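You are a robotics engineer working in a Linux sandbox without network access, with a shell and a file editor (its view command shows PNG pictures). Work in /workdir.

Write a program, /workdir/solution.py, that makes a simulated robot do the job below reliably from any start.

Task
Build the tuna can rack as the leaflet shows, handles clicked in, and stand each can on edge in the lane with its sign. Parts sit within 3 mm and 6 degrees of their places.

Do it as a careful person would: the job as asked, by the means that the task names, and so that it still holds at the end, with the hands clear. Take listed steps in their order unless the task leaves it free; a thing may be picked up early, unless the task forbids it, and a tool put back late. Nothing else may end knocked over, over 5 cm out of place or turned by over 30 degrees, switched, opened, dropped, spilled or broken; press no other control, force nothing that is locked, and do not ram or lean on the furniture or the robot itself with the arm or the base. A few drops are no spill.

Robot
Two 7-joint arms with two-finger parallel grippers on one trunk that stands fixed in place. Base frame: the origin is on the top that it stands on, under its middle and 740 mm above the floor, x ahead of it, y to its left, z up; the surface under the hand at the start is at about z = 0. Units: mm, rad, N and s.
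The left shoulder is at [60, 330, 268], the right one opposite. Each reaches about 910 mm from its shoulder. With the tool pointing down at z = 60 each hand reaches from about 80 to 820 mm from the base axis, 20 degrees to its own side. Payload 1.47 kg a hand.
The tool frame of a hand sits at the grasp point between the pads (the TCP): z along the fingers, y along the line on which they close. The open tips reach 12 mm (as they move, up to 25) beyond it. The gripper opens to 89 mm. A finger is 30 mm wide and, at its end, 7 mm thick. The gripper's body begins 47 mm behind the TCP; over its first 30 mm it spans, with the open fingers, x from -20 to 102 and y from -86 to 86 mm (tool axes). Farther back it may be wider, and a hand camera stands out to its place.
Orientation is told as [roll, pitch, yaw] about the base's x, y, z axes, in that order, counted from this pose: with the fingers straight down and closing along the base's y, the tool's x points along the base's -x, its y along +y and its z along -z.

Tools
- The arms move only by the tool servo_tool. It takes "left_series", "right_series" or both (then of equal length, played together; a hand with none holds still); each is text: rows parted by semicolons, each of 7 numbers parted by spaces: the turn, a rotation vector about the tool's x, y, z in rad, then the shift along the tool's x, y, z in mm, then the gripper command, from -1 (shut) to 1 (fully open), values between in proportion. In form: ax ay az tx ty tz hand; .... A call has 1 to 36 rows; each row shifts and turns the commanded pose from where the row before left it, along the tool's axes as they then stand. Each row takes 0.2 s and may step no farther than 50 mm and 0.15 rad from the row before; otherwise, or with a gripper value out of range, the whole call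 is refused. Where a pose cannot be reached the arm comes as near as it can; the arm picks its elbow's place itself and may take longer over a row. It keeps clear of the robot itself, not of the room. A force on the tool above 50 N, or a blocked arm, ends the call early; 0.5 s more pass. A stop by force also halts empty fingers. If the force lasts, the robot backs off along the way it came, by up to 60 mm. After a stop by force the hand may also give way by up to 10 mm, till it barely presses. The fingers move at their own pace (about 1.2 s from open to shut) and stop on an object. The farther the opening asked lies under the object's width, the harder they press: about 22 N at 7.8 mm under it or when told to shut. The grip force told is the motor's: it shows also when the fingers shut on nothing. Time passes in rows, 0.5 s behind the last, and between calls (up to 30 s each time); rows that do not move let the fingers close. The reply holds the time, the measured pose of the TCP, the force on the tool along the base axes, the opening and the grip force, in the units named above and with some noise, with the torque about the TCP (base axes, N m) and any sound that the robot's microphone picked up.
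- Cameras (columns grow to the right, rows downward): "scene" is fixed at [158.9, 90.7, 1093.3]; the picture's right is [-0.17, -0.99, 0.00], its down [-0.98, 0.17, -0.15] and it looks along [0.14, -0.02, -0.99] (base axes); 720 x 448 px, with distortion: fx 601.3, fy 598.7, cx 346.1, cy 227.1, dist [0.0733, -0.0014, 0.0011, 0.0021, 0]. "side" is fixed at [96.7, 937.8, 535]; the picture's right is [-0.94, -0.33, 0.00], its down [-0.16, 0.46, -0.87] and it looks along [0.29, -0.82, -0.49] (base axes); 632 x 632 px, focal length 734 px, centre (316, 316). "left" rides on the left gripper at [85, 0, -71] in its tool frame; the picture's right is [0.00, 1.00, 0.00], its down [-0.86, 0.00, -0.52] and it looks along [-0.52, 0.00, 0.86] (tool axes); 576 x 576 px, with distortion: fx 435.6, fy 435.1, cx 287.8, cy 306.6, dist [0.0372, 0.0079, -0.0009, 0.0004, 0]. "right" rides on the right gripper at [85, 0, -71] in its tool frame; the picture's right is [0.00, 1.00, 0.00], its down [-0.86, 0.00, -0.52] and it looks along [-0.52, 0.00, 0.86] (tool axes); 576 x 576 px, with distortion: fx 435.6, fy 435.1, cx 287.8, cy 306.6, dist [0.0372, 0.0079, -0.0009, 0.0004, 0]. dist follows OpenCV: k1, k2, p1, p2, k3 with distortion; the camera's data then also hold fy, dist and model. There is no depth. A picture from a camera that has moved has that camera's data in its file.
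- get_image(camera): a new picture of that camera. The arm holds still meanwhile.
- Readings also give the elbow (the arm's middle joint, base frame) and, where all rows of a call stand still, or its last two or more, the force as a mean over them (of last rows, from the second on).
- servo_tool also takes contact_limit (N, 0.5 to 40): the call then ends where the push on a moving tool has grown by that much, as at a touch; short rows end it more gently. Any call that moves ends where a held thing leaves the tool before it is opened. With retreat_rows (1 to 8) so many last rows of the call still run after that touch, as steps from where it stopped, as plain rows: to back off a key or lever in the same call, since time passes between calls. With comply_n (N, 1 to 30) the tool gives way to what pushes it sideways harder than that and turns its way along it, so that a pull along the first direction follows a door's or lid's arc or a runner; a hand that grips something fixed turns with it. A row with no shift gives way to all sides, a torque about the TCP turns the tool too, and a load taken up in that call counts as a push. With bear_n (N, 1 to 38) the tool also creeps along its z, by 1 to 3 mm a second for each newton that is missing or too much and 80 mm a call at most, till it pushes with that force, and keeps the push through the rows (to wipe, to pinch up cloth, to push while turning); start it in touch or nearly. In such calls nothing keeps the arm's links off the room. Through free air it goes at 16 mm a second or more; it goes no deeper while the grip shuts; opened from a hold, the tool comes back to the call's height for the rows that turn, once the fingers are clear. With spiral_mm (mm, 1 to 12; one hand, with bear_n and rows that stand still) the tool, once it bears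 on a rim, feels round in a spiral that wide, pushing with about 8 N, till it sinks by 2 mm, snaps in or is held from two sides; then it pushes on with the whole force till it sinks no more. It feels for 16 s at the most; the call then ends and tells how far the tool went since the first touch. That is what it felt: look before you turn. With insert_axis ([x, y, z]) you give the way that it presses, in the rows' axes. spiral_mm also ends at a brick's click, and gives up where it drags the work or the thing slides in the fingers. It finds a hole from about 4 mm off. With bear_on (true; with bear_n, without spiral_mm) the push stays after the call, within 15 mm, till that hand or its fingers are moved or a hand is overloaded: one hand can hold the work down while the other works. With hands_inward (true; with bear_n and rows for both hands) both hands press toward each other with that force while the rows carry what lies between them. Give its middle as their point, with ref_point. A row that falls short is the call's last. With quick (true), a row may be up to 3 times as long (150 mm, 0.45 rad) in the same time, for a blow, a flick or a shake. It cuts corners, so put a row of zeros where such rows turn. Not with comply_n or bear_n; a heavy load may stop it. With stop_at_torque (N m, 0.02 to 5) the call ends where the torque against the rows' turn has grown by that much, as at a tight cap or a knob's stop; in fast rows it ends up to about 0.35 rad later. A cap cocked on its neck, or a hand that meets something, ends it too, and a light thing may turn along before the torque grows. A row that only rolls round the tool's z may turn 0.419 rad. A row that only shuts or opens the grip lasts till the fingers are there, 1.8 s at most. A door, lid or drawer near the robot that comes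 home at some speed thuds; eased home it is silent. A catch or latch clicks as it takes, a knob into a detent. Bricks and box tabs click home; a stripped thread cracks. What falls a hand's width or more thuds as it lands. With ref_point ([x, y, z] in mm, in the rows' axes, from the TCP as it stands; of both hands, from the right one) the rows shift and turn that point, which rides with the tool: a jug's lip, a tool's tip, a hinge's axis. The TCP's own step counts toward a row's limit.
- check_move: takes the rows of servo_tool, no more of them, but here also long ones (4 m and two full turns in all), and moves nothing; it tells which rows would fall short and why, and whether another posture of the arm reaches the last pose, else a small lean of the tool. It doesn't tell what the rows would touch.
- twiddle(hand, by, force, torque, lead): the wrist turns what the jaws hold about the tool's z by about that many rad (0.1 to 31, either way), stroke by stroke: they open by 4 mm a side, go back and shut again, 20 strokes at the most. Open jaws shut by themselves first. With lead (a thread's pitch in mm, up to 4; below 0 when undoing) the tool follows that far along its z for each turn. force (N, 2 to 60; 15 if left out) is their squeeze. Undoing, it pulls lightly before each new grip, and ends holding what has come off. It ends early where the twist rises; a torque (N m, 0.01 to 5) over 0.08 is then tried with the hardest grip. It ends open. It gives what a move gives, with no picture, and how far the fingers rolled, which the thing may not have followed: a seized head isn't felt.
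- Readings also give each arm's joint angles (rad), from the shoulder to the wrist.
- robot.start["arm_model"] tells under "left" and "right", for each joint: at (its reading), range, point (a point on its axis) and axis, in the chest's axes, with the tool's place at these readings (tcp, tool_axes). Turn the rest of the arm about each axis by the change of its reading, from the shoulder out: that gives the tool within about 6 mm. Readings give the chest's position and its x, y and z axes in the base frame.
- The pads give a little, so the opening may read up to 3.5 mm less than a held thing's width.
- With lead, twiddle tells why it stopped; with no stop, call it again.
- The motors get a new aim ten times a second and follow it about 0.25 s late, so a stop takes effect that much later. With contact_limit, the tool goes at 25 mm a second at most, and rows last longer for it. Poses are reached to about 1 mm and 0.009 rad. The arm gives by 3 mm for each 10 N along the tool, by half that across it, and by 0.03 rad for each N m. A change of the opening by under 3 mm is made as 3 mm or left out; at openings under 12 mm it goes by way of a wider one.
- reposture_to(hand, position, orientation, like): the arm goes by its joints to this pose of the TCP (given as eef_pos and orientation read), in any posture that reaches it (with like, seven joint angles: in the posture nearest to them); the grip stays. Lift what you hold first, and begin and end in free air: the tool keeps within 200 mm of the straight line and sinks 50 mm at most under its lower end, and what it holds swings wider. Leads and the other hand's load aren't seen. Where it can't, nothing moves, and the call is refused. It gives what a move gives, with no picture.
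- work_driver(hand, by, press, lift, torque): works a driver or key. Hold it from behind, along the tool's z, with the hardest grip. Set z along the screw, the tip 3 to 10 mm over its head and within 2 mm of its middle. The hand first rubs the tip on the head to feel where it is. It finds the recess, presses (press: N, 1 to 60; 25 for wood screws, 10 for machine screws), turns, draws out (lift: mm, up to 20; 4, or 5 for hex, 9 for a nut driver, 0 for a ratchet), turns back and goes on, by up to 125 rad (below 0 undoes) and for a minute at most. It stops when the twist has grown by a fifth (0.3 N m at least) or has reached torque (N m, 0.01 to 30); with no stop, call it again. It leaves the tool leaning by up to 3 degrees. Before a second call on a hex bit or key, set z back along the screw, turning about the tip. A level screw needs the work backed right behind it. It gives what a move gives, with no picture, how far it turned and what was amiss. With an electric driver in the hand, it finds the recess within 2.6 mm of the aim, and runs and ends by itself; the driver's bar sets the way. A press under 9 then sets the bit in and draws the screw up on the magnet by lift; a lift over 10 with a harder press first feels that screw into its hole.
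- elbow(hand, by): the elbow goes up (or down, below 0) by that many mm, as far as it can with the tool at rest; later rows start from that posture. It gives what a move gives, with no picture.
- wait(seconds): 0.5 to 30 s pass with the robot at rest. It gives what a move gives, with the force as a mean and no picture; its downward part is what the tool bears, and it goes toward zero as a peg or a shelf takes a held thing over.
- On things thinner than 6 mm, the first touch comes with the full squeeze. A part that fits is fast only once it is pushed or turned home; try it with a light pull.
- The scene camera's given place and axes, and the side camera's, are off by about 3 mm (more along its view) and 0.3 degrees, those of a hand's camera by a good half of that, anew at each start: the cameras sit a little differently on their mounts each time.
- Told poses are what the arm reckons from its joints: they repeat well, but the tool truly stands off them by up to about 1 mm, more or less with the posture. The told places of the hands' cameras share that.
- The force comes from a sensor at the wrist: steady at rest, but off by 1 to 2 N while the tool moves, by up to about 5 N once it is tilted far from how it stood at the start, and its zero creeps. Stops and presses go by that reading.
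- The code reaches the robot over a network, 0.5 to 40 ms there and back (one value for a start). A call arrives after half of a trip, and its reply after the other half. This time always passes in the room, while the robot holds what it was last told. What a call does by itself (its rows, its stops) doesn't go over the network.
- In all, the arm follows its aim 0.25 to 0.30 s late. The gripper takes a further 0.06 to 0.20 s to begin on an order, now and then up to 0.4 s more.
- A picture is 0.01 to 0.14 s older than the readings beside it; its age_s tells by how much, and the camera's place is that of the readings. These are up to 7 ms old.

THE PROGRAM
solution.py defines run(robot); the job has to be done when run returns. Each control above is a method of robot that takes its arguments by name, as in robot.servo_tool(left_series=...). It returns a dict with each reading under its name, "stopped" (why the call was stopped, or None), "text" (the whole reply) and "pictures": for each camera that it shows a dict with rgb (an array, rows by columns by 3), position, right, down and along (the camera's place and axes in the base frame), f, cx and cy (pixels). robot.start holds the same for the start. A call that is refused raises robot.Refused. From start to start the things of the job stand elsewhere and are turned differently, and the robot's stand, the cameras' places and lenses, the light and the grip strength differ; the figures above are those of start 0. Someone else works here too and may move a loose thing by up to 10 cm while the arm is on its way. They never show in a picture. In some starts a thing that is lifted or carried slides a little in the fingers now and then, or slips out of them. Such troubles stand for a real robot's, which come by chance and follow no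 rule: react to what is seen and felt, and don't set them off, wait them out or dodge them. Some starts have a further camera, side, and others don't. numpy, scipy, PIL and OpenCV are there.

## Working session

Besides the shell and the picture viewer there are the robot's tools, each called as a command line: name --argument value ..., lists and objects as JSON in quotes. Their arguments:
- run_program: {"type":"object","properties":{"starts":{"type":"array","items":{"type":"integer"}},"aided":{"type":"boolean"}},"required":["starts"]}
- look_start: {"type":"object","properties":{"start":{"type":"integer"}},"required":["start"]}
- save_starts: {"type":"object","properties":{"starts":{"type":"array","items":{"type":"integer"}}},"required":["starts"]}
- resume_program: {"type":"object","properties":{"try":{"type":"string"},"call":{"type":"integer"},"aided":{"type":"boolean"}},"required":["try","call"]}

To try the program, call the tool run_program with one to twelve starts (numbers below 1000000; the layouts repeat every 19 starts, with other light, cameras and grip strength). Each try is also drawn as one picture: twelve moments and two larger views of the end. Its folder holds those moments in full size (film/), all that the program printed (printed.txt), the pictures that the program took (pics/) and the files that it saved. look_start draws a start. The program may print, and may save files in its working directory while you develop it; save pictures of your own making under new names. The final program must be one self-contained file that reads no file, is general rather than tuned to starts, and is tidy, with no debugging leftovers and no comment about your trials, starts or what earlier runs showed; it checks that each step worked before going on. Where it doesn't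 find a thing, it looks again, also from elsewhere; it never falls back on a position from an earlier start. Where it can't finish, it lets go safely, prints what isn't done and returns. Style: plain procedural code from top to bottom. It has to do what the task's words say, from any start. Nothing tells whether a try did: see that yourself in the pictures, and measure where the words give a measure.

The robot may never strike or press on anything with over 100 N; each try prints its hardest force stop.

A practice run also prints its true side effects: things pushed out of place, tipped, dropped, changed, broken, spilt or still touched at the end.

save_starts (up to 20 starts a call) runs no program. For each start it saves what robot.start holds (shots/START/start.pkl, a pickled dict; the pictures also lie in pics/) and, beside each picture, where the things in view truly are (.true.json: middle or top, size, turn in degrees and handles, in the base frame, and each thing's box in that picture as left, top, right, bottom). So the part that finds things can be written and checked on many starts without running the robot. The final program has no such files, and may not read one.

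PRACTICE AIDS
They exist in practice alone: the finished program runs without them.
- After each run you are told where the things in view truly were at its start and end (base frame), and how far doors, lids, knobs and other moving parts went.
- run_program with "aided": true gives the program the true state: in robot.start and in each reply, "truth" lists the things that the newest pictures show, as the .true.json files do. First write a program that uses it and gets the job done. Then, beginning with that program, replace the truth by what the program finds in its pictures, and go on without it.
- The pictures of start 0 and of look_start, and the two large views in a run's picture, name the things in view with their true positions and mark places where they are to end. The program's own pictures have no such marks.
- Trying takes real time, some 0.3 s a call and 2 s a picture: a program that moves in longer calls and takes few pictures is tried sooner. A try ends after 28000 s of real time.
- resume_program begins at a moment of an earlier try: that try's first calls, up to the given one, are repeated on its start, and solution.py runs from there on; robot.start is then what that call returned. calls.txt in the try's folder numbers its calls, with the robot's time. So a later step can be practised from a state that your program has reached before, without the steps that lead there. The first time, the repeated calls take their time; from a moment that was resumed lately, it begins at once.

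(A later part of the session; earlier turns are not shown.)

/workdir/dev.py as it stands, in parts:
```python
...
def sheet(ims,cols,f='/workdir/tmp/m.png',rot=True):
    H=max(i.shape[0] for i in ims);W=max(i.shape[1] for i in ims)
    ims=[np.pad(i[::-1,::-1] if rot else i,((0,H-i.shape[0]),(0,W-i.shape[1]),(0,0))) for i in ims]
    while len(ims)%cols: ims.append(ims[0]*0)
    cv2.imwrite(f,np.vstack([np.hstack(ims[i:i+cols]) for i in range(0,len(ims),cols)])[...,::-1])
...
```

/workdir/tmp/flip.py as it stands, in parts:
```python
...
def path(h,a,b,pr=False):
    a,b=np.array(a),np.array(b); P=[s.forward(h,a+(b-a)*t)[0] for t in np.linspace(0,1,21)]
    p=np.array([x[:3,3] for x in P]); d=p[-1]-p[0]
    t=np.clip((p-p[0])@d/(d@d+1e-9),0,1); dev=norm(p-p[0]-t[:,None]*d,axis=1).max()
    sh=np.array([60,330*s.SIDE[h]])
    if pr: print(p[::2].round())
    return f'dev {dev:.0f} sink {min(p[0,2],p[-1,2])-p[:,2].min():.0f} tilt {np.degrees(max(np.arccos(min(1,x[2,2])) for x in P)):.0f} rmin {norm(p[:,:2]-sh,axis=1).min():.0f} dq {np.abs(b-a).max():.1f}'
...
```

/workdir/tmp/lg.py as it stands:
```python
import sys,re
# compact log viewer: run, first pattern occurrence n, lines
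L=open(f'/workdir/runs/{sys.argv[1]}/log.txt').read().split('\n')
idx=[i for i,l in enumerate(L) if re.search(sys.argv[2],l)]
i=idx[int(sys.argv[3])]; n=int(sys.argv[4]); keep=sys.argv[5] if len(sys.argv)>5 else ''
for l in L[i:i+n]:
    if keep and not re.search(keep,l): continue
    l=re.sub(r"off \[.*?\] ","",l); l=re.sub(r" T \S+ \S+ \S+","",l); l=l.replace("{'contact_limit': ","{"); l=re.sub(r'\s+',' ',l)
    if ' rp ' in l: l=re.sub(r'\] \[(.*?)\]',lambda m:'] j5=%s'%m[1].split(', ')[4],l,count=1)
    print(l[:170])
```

run_program --starts '[0,1,3,7,10,13,14,17]' --aided true

```text
start 0: the program ran to its end; ended at 586 s after 370 calls; force stops 0; side effects: none; picture: runs/027_start0/film.png
truly, at the start (base frame, mm): can rack base middle [302.0, 104.0, 7.0], turned -19.0 degrees; lane panel middle [415.0, 510.0, 30.0], turned 0.0 degrees; lane panel middle [415.0, 465.0, 30.0], turned 0.0 degrees; lane panel middle [415.0, 420.0, 30.0], turned 0.0 degrees; lane panel middle [415.0, 375.0, 30.0], turned 0.0 degrees; cross rail middle [290.0, 430.0, 27.0], turned -90.0 degrees; cross rail middle [245.0, 430.0, 27.0], turned -90.0 degrees; brine sign middle [265.0, -200.0, 28.0], turned -90.0 degrees; brine tuna can middle [456.0, -285.0, 43.0], turned 180.0 degrees; brine tuna can middle [366.0, -115.0, 43.0], turned -180.0 degrees; oil sign middle [265.0, -285.0, 28.0], turned -90.0 degrees; oil tuna can middle [456.0, -115.0, 43.0], turned 180.0 degrees; oil tuna can middle [366.0, -200.0, 43.0], turned -180.0 degrees; chilli sign middle [265.0, -115.0, 28.0], turned -90.0 degrees; chilli tuna can middle [456.0, -200.0, 43.0], turned 180.0 degrees; chilli tuna can middle [366.0, -285.0, 43.0], turned -180.0 degrees
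truly, at the end (base frame, mm): can rack base middle [302.0, 104.0, 7.0], turned -18.0 degrees; lane panel middle [385.0, 90.0, 26.0], turned -108.0 degrees; lane panel middle [332.0, 107.0, 26.0], turned 72.0 degrees; lane panel middle [280.0, 124.0, 26.0], turned -108.0 degrees; lane panel middle [228.0, 142.0, 26.0], turned -108.0 degrees; cross rail middle [283.0, 46.0, 33.0], turned 162.0 degrees; cross rail middle [330.0, 186.0, 33.0], turned 161.0 degrees; brine sign middle [265.0, -200.0, 28.0], turned -90.0 degrees; brine tuna can middle [456.0, -285.0, 43.0], turned -180.0 degrees; brine tuna can middle [366.0, -115.0, 43.0], turned -180.0 degrees; oil sign middle [265.0, -285.0, 28.0], turned -90.0 degrees; oil tuna can middle [455.0, -115.0, 43.0], turned 179.0 degrees; oil tuna can middle [366.0, -200.0, 43.0], turned -180.0 degrees; chilli sign middle [265.0, -115.0, 28.0], turned -90.0 degrees; chilli tuna can middle [456.0, -200.0, 43.0], turned -180.0 degrees; chilli tuna can middle [366.0, -285.0, 43.0], turned 180.0 degrees
LOST 2 put  313,138,170 c102; F 377,219,15/91; g+; handed; LOST 5 put  266,303,169 c276; F 274,299,22/89; g+; handed; The rack is built and filled.

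start 1: the program ran to its end; ended at 971 s after 587 calls; force stops 0; side effects: none; picture: runs/027_start1/film.png
truly, at the start (base frame, mm): can rack base middle [288.0, 117.0, 7.0], turned -90.0 degrees; lane panel middle [365.0, 510.0, 30.0], turned 0.0 degrees; lane panel middle [365.0, 465.0, 30.0], turned 0.0 degrees; lane panel middle [365.0, 420.0, 30.0], turned 0.0 degrees; lane panel middle [365.0, 375.0, 30.0], turned 0.0 degrees; cross rail middle [240.0, 430.0, 27.0], turned -90.0 degrees; cross rail middle [195.0, 430.0, 27.0], turned -90.0 degrees; brine sign middle [215.0, -200.0, 28.0], turned -90.0 degrees; brine tuna can middle [406.0, -285.0, 43.0], turned -180.0 degrees; brine tuna can middle [316.0, -115.0, 43.0], turned -180.0 degrees; oil sign middle [215.0, -285.0, 28.0], turned -90.0 degrees; oil tuna can middle [406.0, -115.0, 43.0], turned -180.0 degrees; oil tuna can middle [316.0, -200.0, 43.0], turned -180.0 degrees; chilli sign middle [215.0, -115.0, 28.0], turned -90.0 degrees; chilli tuna can middle [406.0, -200.0, 43.0], turned -180.0 degrees; chilli tuna can middle [316.0, -285.0, 43.0], turned -180.0 degrees
truly, at the end (base frame, mm): can rack base middle [291.0, 117.0, 7.0], turned -91.0 degrees; lane panel middle [302.0, 90.0, 26.0], turned -1.0 degrees; lane panel middle [304.0, 145.0, 26.0], turned -1.0 degrees; lane panel middle [305.0, 200.0, 26.0], turned -1.0 degrees; lane panel middle [301.0, 35.0, 26.0], turned -1.0 degrees; cross rail middle [377.0, 116.0, 33.0], turned 89.0 degrees; cross rail middle [229.0, 118.0, 33.0], turned 89.0 degrees; brine sign middle [215.0, -200.0, 28.0], turned -90.0 degrees; brine tuna can middle [406.0, -285.0, 43.0], turned -180.0 degrees; brine tuna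 can middle [316.0, -115.0, 43.0], turned -180.0 degrees; oil sign middle [215.0, -285.0, 28.0], turned -90.0 degrees; oil tuna can middle [406.0, -115.0, 43.0], turned -180.0 degrees; oil tuna can middle [316.0, -200.0, 43.0], turned -180.0 degrees; chilli sign middle [215.0, -115.0, 28.0], turned -90.0 degrees; chilli tuna can middle [406.0, -200.0, 43.0], turned -180.0 degrees; chilli tuna can middle [316.0, -285.0, 43.0], turned -180.0 degrees
LOST 1 put  370,376,147 c72; F 364,347,12/90; F 364,346,13/90; g-; sh; F 417,347,13/90; g+; handed; LOST 4 put  209,390,169 c371; F 244,383,46/95; F 244,383,46/94; g+; handed; The rack is built and filled.

start 3: the program ran to its end; ended at 1173 s after 671 calls; force stops 0; side effects: none; picture: runs/027_start3/film.png
truly, at the start (base frame, mm): can rack base middle [286.0, 46.0, 7.0], turned -86.0 degrees; lane panel middle [416.0, 457.0, 30.0], turned 2.0 degrees; lane panel middle [417.0, 412.0, 30.0], turned 2.0 degrees; lane panel middle [418.0, 367.0, 30.0], turned 2.0 degrees; lane panel middle [420.0, 322.0, 30.0], turned 2.0 degrees; cross rail middle [293.0, 374.0, 27.0], turned -88.0 degrees; cross rail middle [248.0, 373.0, 27.0], turned -88.0 degrees; brine sign middle [265.0, -250.0, 28.0], turned -90.0 degrees; brine tuna can middle [456.0, -335.0, 43.0], turned 180.0 degrees; brine tuna can middle [366.0, -165.0, 43.0], turned -180.0 degrees; oil sign middle [265.0, -335.0, 28.0], turned -90.0 degrees; oil tuna can middle [456.0, -165.0, 43.0], turned 180.0 degrees; oil tuna can middle [366.0, -250.0, 43.0], turned -180.0 degrees; chilli sign middle [265.0, -165.0, 28.0], turned -90.0 degrees; chilli tuna can middle [456.0, -250.0, 43.0], turned 180.0 degrees; chilli tuna can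 middle [366.0, -335.0, 43.0], turned -180.0 degrees
truly, at the end (base frame, mm): can rack base middle [289.0, 47.0, 7.0], turned -86.0 degrees; lane panel middle [302.0, 21.0, 26.0], turned 4.0 degrees; lane panel middle [295.0, 130.0, 26.0], turned 4.0 degrees; lane panel middle [299.0, 75.0, 26.0], turned 4.0 degrees; lane panel middle [306.0, -34.0, 26.0], turned -176.0 degrees; cross rail middle [375.0, 53.0, 33.0], turned -86.0 degrees; cross rail middle [227.0, 44.0, 33.0], turned -86.0 degrees; brine sign middle [265.0, -250.0, 28.0], turned -90.0 degrees; brine tuna can middle [456.0, -335.0, 43.0], turned -180.0 degrees; brine tuna can middle [366.0, -165.0, 43.0], turned -180.0 degrees; oil sign middle [265.0, -335.0, 28.0], turned -90.0 degrees; oil tuna can middle [456.0, -165.0, 43.0], turned -180.0 degrees; oil tuna can middle [366.0, -250.0, 43.0], turned -180.0 degrees; chilli sign middle [265.0, -165.0, 28.0], turned -90.0 degrees; chilli tuna can middle [456.0, -250.0, 43.0], turned -180.0 degrees; chilli tuna can middle [366.0, -335.0, 43.0], turned -180.0 degrees
LOST 1 put  402,281,170 c72; F 388,309,23/90; F 388,309,23/90; g+; handed; F 246,372,27/5; g+; F 271,379,19/115; g+; handed; LOST 5 put  317,-27,170 c546; F 330,-73,16/89; g+; handed; The rack is built and filled.

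start 7: the program ran to its end; ended at 997 s after 631 calls; force stops 0; side effects: none; picture: runs/027_start7/film.png
truly, at the start (base frame, mm): can rack base middle [260.0, 100.0, 7.0], turned -5.0 degrees; lane panel middle [343.0, 503.0, 30.0], turned 3.0 degrees; lane panel middle [346.0, 458.0, 30.0], turned 3.0 degrees; lane panel middle [348.0, 413.0, 30.0], turned 3.0 degrees; lane panel middle [351.0, 368.0, 30.0], turned 3.0 degrees; cross rail middle [223.0, 416.0, 27.0], turned -87.0 degrees; cross rail middle [178.0, 414.0, 27.0], turned -87.0 degrees; brine sign middle [220.0, -188.0, 28.0], turned -90.0 degrees; brine tuna can middle [411.0, -272.0, 43.0], turned -180.0 degrees; brine tuna can middle [321.0, -102.0, 43.0], turned -180.0 degrees; oil sign middle [220.0, -273.0, 28.0], turned -90.0 degrees; oil tuna can middle [411.0, -102.0, 43.0], turned -180.0 degrees; oil tuna can middle [321.0, -187.0, 43.0], turned -180.0 degrees; chilli sign middle [220.0, -103.0, 28.0], turned -90.0 degrees; chilli tuna can middle [411.0, -187.0, 43.0], turned -180.0 degrees; chilli tuna can middle [321.0, -272.0, 43.0], turned -180.0 degrees
truly, at the end (base frame, mm): can rack base middle [260.0, 101.0, 7.0], turned -4.0 degrees; lane panel middle [289.0, 112.0, 26.0], turned -94.0 degrees; lane panel middle [344.0, 108.0, 26.0], turned 86.0 degrees; lane panel middle [179.0, 120.0, 26.0], turned -94.0 degrees; lane panel middle [234.0, 116.0, 26.0], turned -94.0 degrees; cross rail middle [267.0, 188.0, 33.0], turned -4.0 degrees; cross rail middle [256.0, 40.0, 33.0], turned -4.0 degrees; brine sign middle [220.0, -188.0, 28.0], turned -90.0 degrees; brine tuna can middle [411.0, -272.0, 43.0], turned -180.0 degrees; brine tuna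 can middle [321.0, -102.0, 43.0], turned -180.0 degrees; oil sign middle [220.0, -273.0, 28.0], turned -90.0 degrees; oil tuna can middle [411.0, -102.0, 43.0], turned -180.0 degrees; oil tuna can middle [321.0, -187.0, 43.0], turned -180.0 degrees; chilli sign middle [220.0, -103.0, 28.0], turned -90.0 degrees; chilli tuna can middle [411.0, -187.0, 43.0], turned -180.0 degrees; chilli tuna can middle [321.0, -272.0, 43.0], turned -180.0 degrees
LOST 2 put  337,403,169 c102; F 341,378,22/115; F 341,378,22/115; g+; LOST 3 pick 320,-139,311 c192; F 255,-257,13/89; F 255,-257,13/89; g+; handed; not in 3; slide 3 2.8; LOST 5 put  238,294,169 c441; F 226,289,22/96; LOST 5 pick 229,343,112 c467; F 229,303,21/103; g+; handed; The rack is built and filled.

start 10: the program ran to its end; ended at 1348 s after 811 calls; force stops 0; side effects: none; picture: runs/027_start10/film.png
truly, at the start (base frame, mm): can rack base middle [257.0, 49.0, 7.0], turned 160.0 degrees; lane panel middle [370.0, 460.0, 30.0], turned -1.0 degrees; lane panel middle [370.0, 415.0, 30.0], turned -1.0 degrees; lane panel middle [369.0, 370.0, 30.0], turned -1.0 degrees; lane panel middle [369.0, 325.0, 30.0], turned -1.0 degrees; cross rail middle [244.0, 381.0, 27.0], turned -91.0 degrees; cross rail middle [199.0, 382.0, 27.0], turned -91.0 degrees; brine sign middle [215.0, -250.0, 28.0], turned -90.0 degrees; brine tuna can middle [406.0, -335.0, 43.0], turned -180.0 degrees; brine tuna can middle [316.0, -165.0, 43.0], turned -180.0 degrees; oil sign middle [215.0, -335.0, 28.0], turned -90.0 degrees; oil tuna can middle [406.0, -165.0, 43.0], turned -180.0 degrees; oil tuna can middle [316.0, -250.0, 43.0], turned -180.0 degrees; chilli sign middle [215.0, -165.0, 28.0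], turned -90.0 degrees; chilli tuna can middle [406.0, -250.0, 43.0], turned -180.0 degrees; chilli tuna can middle [316.0, -335.0, 43.0], turned -180.0 degrees
truly, at the end (base frame, mm): can rack base middle [257.0, 49.0, 7.0], turned 159.0 degrees; lane panel middle [227.0, 47.0, 26.0], turned 69.0 degrees; lane panel middle [330.0, 8.0, 26.0], turned -111.0 degrees; lane panel middle [278.0, 28.0, 26.0], turned -111.0 degrees; lane panel middle [176.0, 67.0, 26.0], turned -111.0 degrees; cross rail middle [226.0, -32.0, 33.0], turned -21.0 degrees; cross rail middle [279.0, 107.0, 33.0], turned 159.0 degrees; brine sign middle [215.0, -250.0, 28.0], turned -90.0 degrees; brine tuna can middle [406.0, -335.0, 43.0], turned -180.0 degrees; brine tuna can middle [316.0, -165.0, 43.0], turned -180.0 degrees; oil sign middle [215.0, -335.0, 28.0], turned -90.0 degrees; oil tuna can middle [406.0, -165.0, 43.0], turned -180.0 degrees; oil tuna can middle [316.0, -250.0, 43.0], turned -180.0 degrees; chilli sign middle [215.0, -165.0, 28.0], turned -90.0 degrees; chilli tuna can middle [406.0, -250.0, 43.0], turned -180.0 degrees; chilli tuna can middle [316.0, -335.0, 43.0], turned -180.0 degrees
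LOST 2 put  356,283,170 c102; F 350,286,12/90; LOST 2 put  375,460,170 c137; F 376,501,9/108; F 376,501,9/108; g-; g-; sh; F 431,529,2/90; g+; handed; slide 2 4.4; F 350,290,12/90; g-; sh; F 410,288,12/89; g+; handed; LOST 4 put  245,394,142 c659; F 199,388,26/0; slide 5 2.9; The rack is built and filled.

start 13: the program ran to its end; ended at 1337 s after 779 calls; force stops 0; side effects: none; picture: runs/027_start13/film.png
truly, at the start (base frame, mm): can rack base middle [335.0, 50.0, 7.0], turned -90.0 degrees; lane panel middle [422.0, 458.0, 30.0], turned -2.0 degrees; lane panel middle [420.0, 413.0, 30.0], turned -2.0 degrees; lane panel middle [419.0, 368.0, 30.0], turned -2.0 degrees; lane panel middle [418.0, 323.0, 30.0], turned -2.0 degrees; cross rail middle [295.0, 382.0, 27.0], turned -92.0 degrees; cross rail middle [250.0, 383.0, 27.0], turned -92.0 degrees; brine sign middle [250.0, -236.0, 28.0], turned -95.0 degrees; brine tuna can middle [432.0, -339.0, 43.0], turned 175.0 degrees; brine tuna can middle [358.0, -161.0, 43.0], turned 175.0 degrees; oil sign middle [241.0, -321.0, 28.0], turned -95.0 degrees; oil tuna can middle [448.0, -170.0, 43.0], turned 175.0 degrees; oil tuna can middle [350.0, -246.0, 43.0], turned 175.0 degrees; chilli sign middle [258.0, -152.0, 28.0], turned -95.0 degrees; chilli tuna can middle [440.0, -255.0, 43.0], turned 175.0 degrees; chilli tuna can middle [342.0, -331.0, 43.0], turned 175.0 degrees
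truly, at the end (base frame, mm): can rack base middle [335.0, 51.0, 7.0], turned -90.0 degrees; lane panel middle [347.0, 23.0, 26.0], turned 0.0 degrees; lane panel middle [347.0, -32.0, 26.0], turned 0.0 degrees; lane panel middle [347.0, 133.0, 26.0], turned 0.0 degrees; lane panel middle [347.0, 78.0, 26.0], turned 0.0 degrees; cross rail middle [273.0, 51.0, 33.0], turned -90.0 degrees; cross rail middle [421.0, 51.0, 33.0], turned -90.0 degrees; brine sign middle [250.0, -236.0, 28.0], turned -95.0 degrees; brine tuna can middle [432.0, -339.0, 43.0], turned 175.0 degrees; brine tuna can middle [358.0, -161.0, 43.0], turned 175.0 degrees; oil sign middle [241.0, -321.0, 28.0], turned -95.0 degrees; oil tuna can middle [448.0, -170.0, 43.0], turned 175.0 degrees; oil tuna can middle [350.0, -246.0, 43.0], turned 175.0 degrees; chilli sign middle [258.0, -152.0, 28.0], turned -95.0 degrees; chilli tuna can middle [440.0, -255.0, 43.0], turned 175.0 degrees; chilli tuna can middle [342.0, -331.0, 43.0], turned 175.0 degrees
LOST 1 put  388,268,170 c72; F 417,323,29/0; F 386,295,12/89; g-; sh; F 449,293,12/90; g+; handed; LOST 4 put  248,390,163 c393; F 198,384,2/90; F 198,384,2/90; g-; g+; F 198,384,2/90; g-; sh; F 198,447,2/90; g+; handed; The rack is built and filled.

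start 14: the program ran to its end; ended at 1259 s after 720 calls; force stops 0; side effects: none; picture: runs/027_start14/film.png
truly, at the start (base frame, mm): can rack base middle [298.0, 98.0, 7.0], turned -88.0 degrees; lane panel middle [364.0, 497.0, 30.0], turned 0.0 degrees; lane panel middle [364.0, 452.0, 30.0], turned 0.0 degrees; lane panel middle [363.0, 407.0, 30.0], turned 0.0 degrees; lane panel middle [363.0, 362.0, 30.0], turned 0.0 degrees; cross rail middle [238.0, 418.0, 27.0], turned -90.0 degrees; cross rail middle [193.0, 418.0, 27.0], turned -90.0 degrees; brine sign middle [212.0, -204.0, 28.0], turned -89.0 degrees; brine tuna can middle [404.0, -286.0, 43.0], turned -179.0 degrees; brine tuna can middle [311.0, -117.0, 43.0], turned -179.0 degrees; oil sign middle [213.0, -289.0, 28.0], turned -89.0 degrees; oil tuna can middle [401.0, -116.0, 43.0], turned -179.0 degrees; oil tuna can middle [313.0, -202.0, 43.0], turned -179.0 degrees; chilli sign middle [210.0, -119.0, 28.0], turned -89.0 degrees; chilli tuna can middle [403.0, -201.0, 43.0], turned -179.0 degrees; chilli tuna can middle [314.0, -287.0, 43.0], turned -179.0 degrees
truly, at the end (base frame, mm): can rack base middle [306.0, 100.0, 7.0], turned -88.0 degrees; lane panel middle [418.0, 151.0, 16.0], turned -2.0 degrees; lane panel middle [416.0, 210.0, 16.0], turned -5.0 degrees; lane panel middle [412.0, 8.0, 17.0], turned -176.0 degrees; lane panel middle [422.0, 78.0, 33.0], turned 1.0 degrees; cross rail middle [443.0, 184.0, 18.0], turned 62.0 degrees; cross rail middle [387.0, -40.0, 3.0], turned 3.0 degrees; brine sign middle [212.0, -204.0, 28.0], turned -89.0 degrees; brine tuna can middle [404.0, -286.0, 43.0], turned -179.0 degrees; brine tuna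 can middle [311.0, -119.0, 43.0], turned -179.0 degrees; oil sign middle [213.0, -289.0, 28.0], turned -89.0 degrees; oil tuna can middle [401.0, -118.0, 43.0], turned -179.0 degrees; oil tuna can middle [312.0, -202.0, 43.0], turned -179.0 degrees; chilli sign middle [210.0, -119.0, 28.0], turned -89.0 degrees; chilli tuna can middle [402.0, -201.0, 43.0], turned -179.0 degrees; chilli tuna can middle [314.0, -287.0, 43.0], turned -179.0 degrees
LOST 2 put  340,284,170 c102; F 363,363,30/0; F; F 346,286,39/11; g+; LOST 4 put  194,427,147 c343; F 120,427,8/95; F 120,427,8/95; g+; LOST 5 pick 338,-39,257 c452; F 323,-38,10/116; g-; sh; F 385,-37,10/115; g-; g+; Stopped: the base is not to be seen. Not put in: rail.
LOST 5 put  394,149,300 c690;

start 17: the program ran to its end; ended at 1866 s after 1054 calls; force stops 0; side effects: none; picture: runs/027_start17/film.png
truly, at the start (base frame, mm): can rack base middle [366.0, 60.0, 7.0], turned -12.0 degrees; lane panel middle [415.0, 460.0, 30.0], turned 0.0 degrees; lane panel middle [415.0, 415.0, 30.0], turned 0.0 degrees; lane panel middle [415.0, 370.0, 30.0], turned 0.0 degrees; lane panel middle [415.0, 325.0, 30.0], turned 0.0 degrees; cross rail middle [290.0, 380.0, 27.0], turned -90.0 degrees; cross rail middle [245.0, 380.0, 27.0], turned -90.0 degrees; brine sign middle [264.0, -250.0, 28.0], turned -87.0 degrees; brine tuna can middle [459.0, -324.0, 43.0], turned -177.0 degrees; brine tuna can middle [360.0, -160.0, 43.0], turned -177.0 degrees; oil sign middle [269.0, -335.0, 28.0], turned -87.0 degrees; oil tuna can middle [450.0, -155.0, 43.0], turned -177.0 degrees; oil tuna can middle [365.0, -245.0, 43.0], turned -177.0 degrees; chilli sign middle [259.0, -165.0, 28.0], turned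 -87.0 degrees; chilli tuna can middle [454.0, -240.0, 43.0], turned -177.0 degrees; chilli tuna can middle [369.0, -329.0, 43.0], turned -177.0 degrees
truly, at the end (base frame, mm): can rack base middle [355.0, 35.0, 7.0], turned -15.0 degrees; lane panel middle [385.0, 40.0, 26.0], turned -105.0 degrees; lane panel middle [332.0, 54.0, 26.0], turned -105.0 degrees; lane panel middle [279.0, 69.0, 26.0], turned -105.0 degrees; lane panel middle [438.0, 25.0, 26.0], turned -105.0 degrees; cross rail middle [339.0, -24.0, 33.0], turned 165.0 degrees; cross rail middle [378.0, 119.0, 33.0], turned -15.0 degrees; brine sign middle [264.0, -250.0, 28.0], turned -87.0 degrees; brine tuna can middle [459.0, -324.0, 43.0], turned -177.0 degrees; brine tuna can middle [360.0, -160.0, 43.0], turned -177.0 degrees; oil sign middle [269.0, -335.0, 28.0], turned -87.0 degrees; oil tuna can middle [450.0, -155.0, 43.0], turned -177.0 degrees; oil tuna can middle [365.0, -245.0, 43.0], turned -177.0 degrees; chilli sign middle [259.0, -165.0, 28.0], turned -87.0 degrees; chilli tuna can middle [454.0, -240.0, 43.0], turned -177.0 degrees; chilli tuna can middle [369.0, -329.0, 43.0], turned -177.0 degrees
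slide 0 3.1; LOST 2 put  396,219,170 c123; F 392,184,10/66; g-; sh; F 397,183,10/74; F 397,182,10/74; g-; sh; F 408,181,9/73; g-; sh; F 408,181,9/72; g-; sh; F 408,178,3/90; g+; handed; slide 4 4.9; slide 4 3.4; LOST 5 put  246,387,165 c744; F 208,380,11/119; F 208,380,11/119; g-; sh; F 200,446,9/109; g-; sh; F 213,447,3/91; g+; handed; The rack is built and filled.
```

```bash
cd /workdir; python3 tmp/lg.py 027_start14 "HAND OVER" 0 24 | cut -c1-150; echo ...; python3 tmp/lg.py 027_start14 "grabbed" -1 200 | grep -v "^ base" | head -60| cut -c1-150
```

```text
 HAND OVER
 t782.2 l [97.4 477.5 200.2 | 0 2 1969] F -0.2 0.5 -0.4 w 34.5 28.0 
 t783.2 l [108.8 446.0 201.1 | 0 2 1969] F 0.1 0.4 -0.1 w 34.5 28.3 SHORT
 t791.5 l rp [285.0 -57.0 220.0 | 0 0 3142] j5=0.007 w 34.0 
 t792.6 l [285.6 -57.4 220.2 | -3 0 3141] F -0.2 0.5 -0.6 w 34.0 27.5 
 t796.0 l [284.9 -19.7 217.2 | 1571 2 -3141] F 1.5 2.0 0.4 w 34.0 27.5 
 t797.5 r [329.8 -379.8 249.6 | -4 -2 -1570] F 0.5 -0.4 -0.4 w 25.5 0.0 
 t800.2 r rp [338.0 -40.0 330.0 | 0 0 0] j5=0.0 w 25.5 
 t802.1 r [338.2 -39.8 329.6 | -0 -3 -4] F 0.2 -0.3 -0.4 w 25.5 0.1 
 t806.0 r [338.2 -39.4 257.1 | -0 -3 -4] F 0.5 0.2 0.4 w 25.5 0.0 {5} TOUCH 
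LOST [338.2 -39.4 257.1 | -0 -3 -4] stopped in row 3 (right hand): the force on the tool changed by as much as was asked; the commanded pose now lies 
 t807.2 r [338.1 -39.7 256.6 | -2 -3 -4] F 0.4 -0.2 -0.6 w 37.5 0.1 
 t809.7 l [284.7 -17.6 214.2 | 576 7 -3133] F 0.9 1.3 -0.1 w 34.0 28.1 {10} TOUCH 
 t815.2 l [284.5 -17.3 93.6 | 215 -2 -3133] F 0.1 0.6 -0.1 w 34.0 27.5 {4} SHORT
 t816.3 l [284.5 -17.2 93.5 | 215 -2 -3133] F 0.0 0.6 0.2 w 46.0 0.0 
 t817.1 l [284.5 -17.2 93.5 | 215 -2 -3133] F 0.1 0.7 0.0 w 46.0 0.1 SHORT
 t820.0 l rp [330.0 380.0 250.0 | 0 0 -1571] j5=-0.002 w 46.0 
 t821.1 l [330.5 380.4 250.6 | 2 -2 -1572] F -0.1 0.4 -0.1 w 46.0 0.1 
STATE 5 after call 460
PICK 5 rail None
 t826.0 r rp [341.7 -60.7 280.0 | 0 0 2514] j5=0.021 w 37.5 
 t827.1 r [341.5 -60.6 279.8 | -2 0 2517] F 0.4 -0.4 -0.5 w 37.5 0.0 
 t828.7 r [341.5 -60.6 279.7 | -2 0 2517] F 0.6 -0.2 -0.6 w 88.8 0.1 
 look v062 right pick rail
...
 grabbed [-63.0 0.0 -41.8 | -0 0 0]
 t1197.1 r [244.9 37.4 170.4 | 0 -1 -1534] F 0.3 -0.4 -2.3 w 6.0 27.4 
 t1199.0 r rp [388.9 39.8 170.0 | 0 0 -1534] j5=0.003 w 6.0 
 t1200.3 r [387.1 40.6 111.5 | 9 0 -1532] F -2.7 0.2 0.4 w 6.5 27.1 
 look v069 right put rail
 FIND BASE
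 t1202.2 r [388.8 40.1 169.6 | 2 0 -1536] F 0.3 -0.5 -1.1 w 6.0 27.3 
 t1205.4 r rp [352.5 70.3 300.0 | 0 0 2632] j5=0.002 w 6.0 
 t1206.6 r [352.8 70.7 299.4 | -2 0 2632] F 0.3 -0.6 -1.1 w 6.0 27.4 
 look v070 right put rail
 t1212.6 r rp [247.8 128.9 300.0 | 0 0 -510] j5=-0.017 w 6.0 
 t1213.7 r [248.1 129.0 299.3 | 1 -3 -513] F 0.3 -0.5 -1.2 w 6.0 27.0 
 look v071 right put rail
 t1217.9 r rp [329.4 151.9 300.0 | 0 0 -2081] j5=-0.007 w 6.0 
 t1219.1 r [329.3 152.3 299.8 | 0 -2 -2077] F 0.2 -0.3 -1.2 w 6.0 27.0 
 look v072 right put rail
 t1223.5 r rp [355.6 226.6 300.0 | 0 0 2749] j5=0.021 w 6.0 
 t1224.7 r [355.3 226.6 299.9 | 2 0 2752] F 0.4 -0.6 -1.0 w 6.0 27.3 
 look v073 right put rail
 t1230.6 r rp [254.6 -11.3 300.0 | 0 0 -710] j5=0.005 w 6.0 
 t1231.7 r [254.7 -11.0 299.9 | -2 -2 -714] F 0.3 -0.4 -1.2 w 6.0 27.2 
 look v074 right put rail
 t1235.7 r rp [394.5 148.8 300.0 | 0 0 -2181] j5=-0.016 w 6.0 
 t1236.9 r [394.3 149.0 300.0 | 3 0 -2178] F 0.4 -0.6 -1.2 w 6.0 27.4 
 look v075 right put rail
LOST [394.3 149.0 300.0 | 3 0 -2178] None None
 t1239.7 r [394.3 149.0 299.9 | 3 0 -2178] F 0.1 -0.4 -1.1 w 6.0 27.6 {10} 
 t1249.8 r [393.6 149.2 69.0 | -2 4 -2180] F 0.4 -0.3 0.2 w 6.0 27.2 {4} TOUCH 
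 t1251.0 r [393.6 149.2 68.9 | -2 4 -2180] F 0.2 -0.6 -1.0 w 18.0 0.0 
 t1252.3 r [393.7 149.2 170.4 | -2 2 -2180] F 0.2 -0.3 -0.7 w 18.0 0.0 
 t1253.4 l [330.5 380.2 250.5 | 2 -1 -1573] F 0.0 0.1 0.0 w 58.0 0.0 
 t1254.2 l rp [330.0 380.0 250.0 | 0 0 -1571] j5=0.0 w 58.0 
 t1255.3 l [330.5 380.2 250.5 | 2 -1 -1573] F 0.0 0.3 -0.2 w 58.0 0.0 
 t1257.8 r rp [330.0 -380.0 250.0 | 0 0 1571] j5=0.003 w 18.0 
 t1258.9 r [330.1 -380.3 249.9 | 0 -2 1571] F -0.1 -0.6 -1.0 w 18.0 0.0 
```

```bash
cd /workdir; python3 tmp/lg.py 027_start7 "grabbed" 0 18 | cut -c1-150; ls runs/027_start14/film | tr '\n' ' '; python3 - <<'E'
import sys; sys.path.insert(0,'/workdir')
from dev import *
ims=[]
for s in (0,1,13):
    f=sorted(glob.glob(f'runs/027_start{s}/v*.png'))[-1]; ims.append(cv2.imread(f)[...,::-1])
sheet(ims,3)
E
```

```text
 grabbed [55.0 20.0 -15.1 | 1571 0 0]
 HAND OVER
 t327.3 l [291.8 398.9 200.6 | -2 -2 -450] F -0.1 0.3 0.0 w 39.9 21.9 {'head pan, tilt': [0.194, 1.105]} 
 t332.0 l [286.2 -60.9 215.9 | 0 -2 -448] F -0.1 0.0 0.3 w 39.9 21.9 {'head pan, tilt': [0.194, 1.105]} 
LOST [320.1 -139.4 311.4 | 178 209 839] stopped (left hand): the held thing left the tool; the commanded pose is now the measured one thud
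 t342.1 l [322.1 -139.6 312.9 | 172 209 841] F -0.3 0.0 0.4 w 11.9 0.1 {'head pan, tilt': [0.194, 1.105]} 
 t342.9 r [329.9 -379.7 250.0 | 3 -2 -1559] F -0.3 -0.2 -0.1 w 88.8 0.0 {'head pan, tilt': [0.194, 1.105]} 
 t343.6 r rp [330.0 -380.0 250.0 | 0 0 -1571] j5=-0.002 w 88.8 {'head pan, tilt': [0.194, 1.105]}
 t344.8 r [329.9 -379.7 250.0 | 3 -1 -1567] F -0.4 -0.3 -0.1 w 88.8 0.0 {'head pan, tilt': [0.194, 1.105]} 
STATE 3 after call 196
PICK 3 panel None
 t346.8 l rp [330.0 380.0 250.0 | 0 0 1571] j5=-0.002 w 11.9 {'head pan, tilt': [0.194, 1.105]}
 t347.9 l [330.4 380.1 249.9 | 2 0 1569] F -0.3 0.1 0.6 w 11.9 0.1 {'head pan, tilt': [0.194, 1.105]} 
 t352.2 r rp [361.5 -195.9 280.0 | 0 0 2203] j5=0.003 w 88.8 {'head pan, tilt': [0.194, 1.105]}
 t353.3 r [361.3 -196.3 279.9 | 2 2 2206] F -0.1 -0.1 -0.2 w 88.8 0.1 {'head pan, tilt': [0.194, 1.105]} 
 t354.0 r [361.3 -196.3 279.9 | 2 2 2206] F -0.1 -0.1 -0.2 w 88.8 0.0 {'head pan, tilt': [0.194, 1.105]} 
 look v027 right pick panel
 t356.4 r rp [376.6 -98.0 280.0 | 0 0 -2509] j5=-0.003 w 88.8 {'head pan, tilt': [0.194, 1.105]}
00_0s.png 01_43s.png 02_76s.png 03_111s.png 04_154s.png 05_251s.png 06_345s.png 07_497s.png 08_710s.png 09_915s.png 10_1092s.png 11_1259s.png 
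```

View /workdir/tmp/m.png

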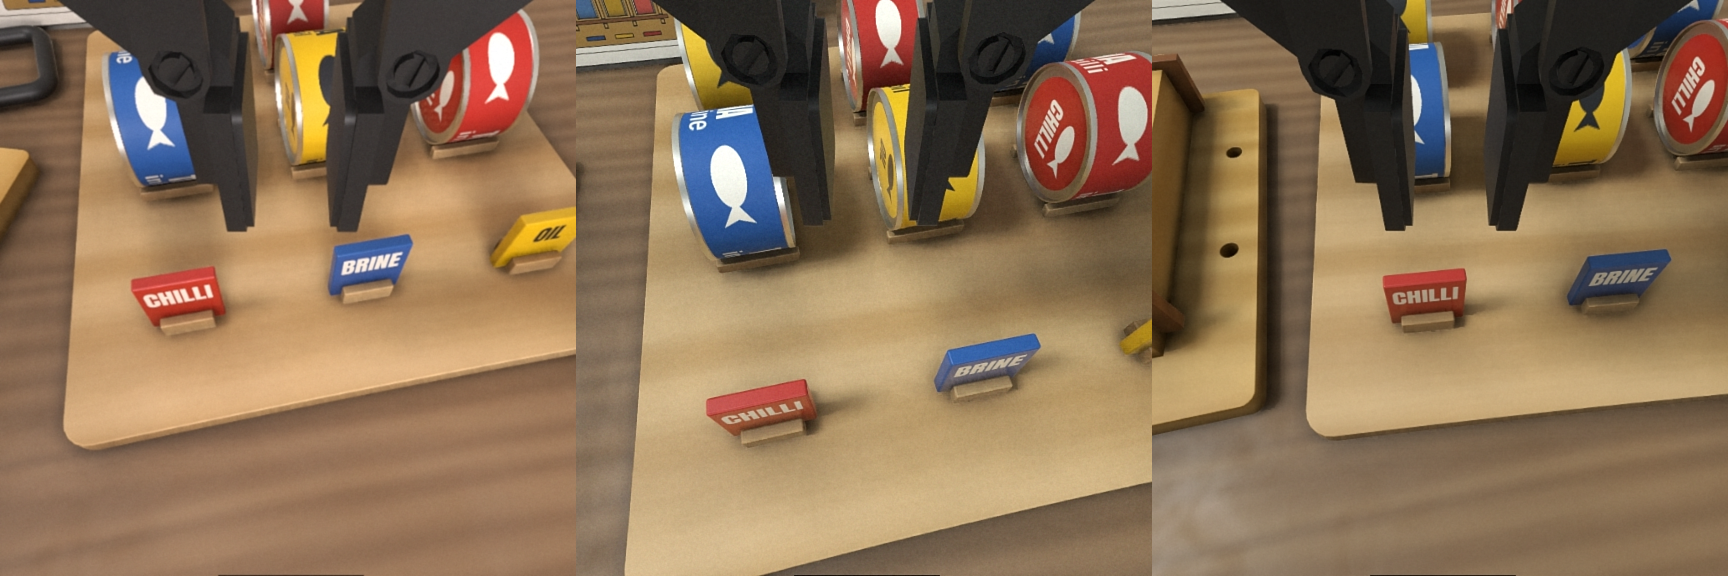

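```bash
cd /workdir; ls; ls src runs; wc -l src/*.py; cat mk.sh
```

```text
__pycache__
dev.py
ex1.py
ex2.py
ex3.py
ex4.py
fitlib.py
keep
kin.py
lib0.py
lib1.py
mk.sh
mont.py
pics
runs
shots
solution.py
src
start0
tmp
vis.py
runs:
002_start1
003_start1
004_start1
005_start1
006_start1
007_start1
008_start23
008_start26
008_start29
009_start23
010_start20
010_start21
010_start23
010_start26
011_start26
012_start26
013_start20
013_start21
013_start23
013_start26
014_start21
015_start21
016_start21
017_start20
018_start20
018_start23
018_start26
018_start29
018_start33
018_start37
019_start29
019_start38
019_start40
019_start41
019_start43
019_start44
019_start46
019_start47
019_start48
019_start49
019_start50
019_start53
020_start40
021_start20
021_start38
021_start40
021_start41
021_start44
021_start47
021_start50
021_start53
022_start20
023_start38
023_start40
023_start46
023_start48
024_start57
024_start58
024_start59
024_start60
024_start61
024_start62
024_start63
024_start64
024_start65
024_start66
024_start67
024_start68
025_start68
026_start68
027_start0
027_start1
027_start10
027_start13
027_start14
027_start17
027_start3
027_start7

src:
a_motion.py
b_shapes.py
c_vision.py
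collect.py
d_search.py
e_job.py
ex10.py
ex11.py
ex12.py
ex5.py
ex6.py
ex7.py
ex8.py
ex9.py
z_debug.py
  222 src/a_motion.py
  140 src/b_shapes.py
  178 src/c_vision.py
   42 src/collect.py
  185 src/d_search.py
  570 src/e_job.py
   30 src/ex10.py
   26 src/ex11.py
   13 src/ex12.py
   51 src/ex5.py
   38 src/ex6.py
   28 src/ex7.py
   34 src/ex8.py
   22 src/ex9.py
  102 src/z_debug.py
 1681 total
cd /workdir/src; cat [a-e]_*.py z_debug.py $1 > ../solution.py; python3 -m py_compile ../solution.py
```

```bash
cd /workdir; cat src/a_*.py
```

```text
"""Builds the tuna can rack from its leaflet and stands the cans in their lanes.

Poses are 4 x 4 matrices in mm. A hand's frame is its tool frame with z turned
up, so its camera rides on its -x side. A part's frame lies in the middle of its
underside, x along it, y through it; the base's lies in the middle of its top.
"""
import cv2
import numpy as np
from numpy.linalg import inv, norm
from scipy import fft
from scipy.optimize import least_squares
from scipy.spatial.transform import Rotation

S = {}
TOOL = np.diag([-1.0, 1.0, -1.0, 1.0])
SIDE = {"left": 1, "right": -1}
OTHER = {"left": "right", "right": "left"}
OPEN = 89.0
TRAVEL_Z = 170.0


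class GiveUp(Exception):
    """A step could not be done."""


class OutOfReach(GiveUp):
    """An arm cannot get to a pose."""


class Lost(Exception):
    """A hand no longer has its part."""


# ---------------------------------------------------------------- poses

def pose(x=0.0, y=0.0, z=0.0, roll=0.0, pitch=0.0, yaw=0.0):
    matrix = np.eye(4)
    matrix[:3, :3] = Rotation.from_euler("xyz", [roll, pitch, yaw]).as_matrix()
    matrix[:3, 3] = x, y, z
    return matrix


def numbers(matrix):
    return np.r_[matrix[:3, 3], Rotation.from_matrix(matrix[:3, :3]).as_euler("xyz")]


def level(matrix, z=None):
    x, y, height, _, _, yaw = numbers(matrix)
    return pose(x, y, height if z is None else z, yaw=yaw)


def carry(matrix, points):
    return np.asarray(points, float) @ matrix[:3, :3].T + matrix[:3, 3]


def between(start, goal, share):
    change = inv(start) @ goal
    change[:3, :3] = (Rotation.from_matrix(change[:3, :3]) ** share).as_matrix()
    change[:3, 3] *= share
    return start @ change


def apart(one, other):
    return norm(one[:2, 3] - other[:2, 3])


QUARTER = np.pi / 2
HALF_TURN = pose(yaw=np.pi)
EITHER_WAY = (pose(), HALF_TURN)


# ---------------------------------------------------------------- arms

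def read(hand, name):
    return S["reply"][f"{hand}_{name}"]


def where(hand):
    return pose(*read(hand, "eef_pos"), *read(hand, "orientation"))


def hear(reply):
    """Keep a reply, and notice a click or a load that has gone."""
    S["reply"] = reply
    S["clicked"] |= "snap" in reply.get("heard", "")
    for hand, thickness in S["load"].items():
        if read(hand, "gripper_width") < thickness - 4:
            raise Lost(hand)


def rows_to(hand, goal, step=45.0, rest=0):
    """The rows that lead straight to a pose and rest there, as a call's argument."""
    change = inv(S["aim"][hand]) @ goal
    turn = Rotation.from_matrix(change[:3, :3]).as_rotvec()
    count = int(np.clip(np.ceil(max(norm(change[:3, 3]) / step, norm(turn) / 0.14)), 1, 36 - rest))
    flip = np.diag(TOOL)[:3]
    rows = [np.r_[flip * turn, flip * Rotation.from_rotvec(-turn * i / count).apply(change[:3, 3])] / count
            for i in range(count)] + [np.zeros(6)] * rest
    return {f"{hand}_series": "; ".join(" ".join(f"{value:.6f}" for value in [*row, S["grip"][hand]]) for row in rows)}


def falls_short(reply):
    return "short by" in reply["text"]


def move(hand, goal=None, width=None, step=45.0, rest=0, **options):
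    """Servo straight to a pose. True if the hand got there without a stop."""
    start = S["aim"][hand]
    goal = start if goal is None else goal
    if width is not None:
        S["grip"][hand] = width / (OPEN / 2) - 1
    hear(S["robot"].servo_tool(**rows_to(hand, goal, step, rest), **options))
    if falls_short(S["reply"]):
        S["aim"][hand] = where(hand)
    elif S["reply"]["stopped"]:
        way = goal[:3, 3] - start[:3, 3]
        reached = between(start, goal, (where(hand) - start)[:3, 3] @ way / max(way @ way, 1.0))
        S["aim"][hand] = reached if norm((where(hand) - reached)[:3, 3]) < 1.5 else where(hand)
    else:
        S["aim"][hand] = goal
    return S["aim"][hand] is goal


def reaches(hand, goal):
    """Whether the arm could go straight on to a pose."""
    return not falls_short(S["robot"].check_move(**rows_to(hand, goal)))


def rise(hand, z):
    """Go straight up to a height, unless the hand is there already."""
    if where(hand)[2, 3] < z - 2:
        move(hand, level(S["aim"][hand], z))


def forward(hand, joints):
    """The hand's pose at these joint angles, with the joints' places and axes."""
    model = S["robot"].start["arm_model"][hand]
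    chain = pose(*S["robot"].start["chest position"])
    points, axes = [], []
    for point, axis, angle in zip(np.array(model["point"]), np.array(model["axis"]), joints - model["at"]):
        points.append(carry(chain, point))
        axes.append(chain[:3, :3] @ axis)
        link = np.eye(4)
        link[:3, :3] = Rotation.from_rotvec(axis * angle).as_matrix()
        link[:3, 3] = point - link[:3, :3] @ point
        chain = chain @ link
    tool = pose(*model["tcp"])
    tool[:3, :3] = np.array(model["tool_axes"]).T
    return chain @ tool @ TOOL, np.array(points), np.array(axes)


def solve_joints(hand, goal, joints, fixed):
    """Joint angles for a pose, one joint kept as given, and their room to the limits."""
    joints = np.array(joints, float)
    free = np.arange(7) != fixed
    for _ in range(40):
        got, points, axes = forward(hand, joints)
        error = np.r_[(goal - got)[:3, 3] / 300, Rotation.from_matrix(goal[:3, :3] @ got[:3, :3].T).as_rotvec()]
        if norm(error) < 1e-3:
            break
        jacobian = np.vstack([np.cross(axes, got[:3, 3] - points).T / 300, axes.T])[:, free]
        change = np.linalg.solve(jacobian.T @ jacobian + 1e-4 * np.eye(6), jacobian.T @ error)
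        joints[free] += change * min(1.0, 0.4 / np.abs(change).max())
    joints[6] = (joints[6] + np.pi) % (2 * np.pi) - np.pi
    low, high = np.array(S["robot"].start["arm_model"][hand]["range"]).T
    room = np.minimum(joints - low, high - joints) - [0, 0, 0, 0, 0, 0, 0.15]
    return joints, room.min() if norm(error) < 1e-3 else -1.0


def bearing(hand, place):
    """The direction from the arm's shoulder to a pose."""
    shoulder = S["robot"].start["arm_model"][hand]["point"][0]
    return np.arctan2(place[1, 3] - shoulder[1], place[0, 3] - shoulder[0])


def reposture(hand, goal, joints):
    """Go to a pose by the joints, in shorter legs where the arm finds no way. True if the hand got there."""
    start, done = np.array(read(hand, "joint angles")), 0.0
    while done < 1:
        for leg in (1, 0.5, 0.33, 0.2, 0.12, 0.08, 0.04):
            share = min(done + leg, 1)
            via = start + (joints - start) * share
            place = goal if share == 1 else forward(hand, via)[0]
            x, y, z, *angles = map(float, numbers(place))
            try:
                hear(S["robot"].reposture_to(hand=hand, position=[x, y, z], orientation=angles, like=via.tolist()))
                break
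            except S["robot"].Refused:
                pass
        else:
            return False
        if S["reply"]["stopped"]:
            S["aim"][hand] = where(hand)
            raise OutOfReach(f"something is in the {hand} arm's way")
        S["aim"][hand], done = place, share
    return True


def travel(hand, goals, z):
    """Go to a height over whichever of these poses suits the arm best and is in its reach, and return that pose.

    Close to its shoulder the arm needs its wrist turned over; with a load it avoids changing that.
    """
    choices = []
    for goal in goals:
        swing = -SIDE[hand] * bearing(hand, goal)
        for seed, fixed in (([swing, -0.3, 0, 2.5, 0, 1, 0], 2), ([swing + 0.9, -0.4, -0.9, 2.7, 2.6, -0.7, 0], 4)):
            joints, room = solve_joints(hand, goal, seed, fixed)
            way = np.abs(joints - read(hand, "joint angles"))
            flips = way[4] > 1.5
            cost = way.max() + 0.2 * way.sum() + 20 * max(0.25 - room, 0)
            cost += 10 * (flips if hand in S["load"] else fixed == 4)
            if room > 0.06:
                choices.append((cost, goal, joints, fixed, TRAVEL_Z + 30 * flips))
    for _, goal, joints, fixed, height in sorted(choices, key=lambda choice: choice[0]):
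        rise(hand, height)
        if any(reposture(hand, over, solve_joints(hand, over, joints, fixed)[0])
               for over in (level(goal, max(z, height)), level(goal, 150))):
            move(hand, level(goal, z), rest=2)
            if goal[2, 3] > z - 5 or reaches(hand, goal):
                return goal
    raise OutOfReach(f"the {hand} arm cannot get to {goals[0][:3, 3].round()}")
```

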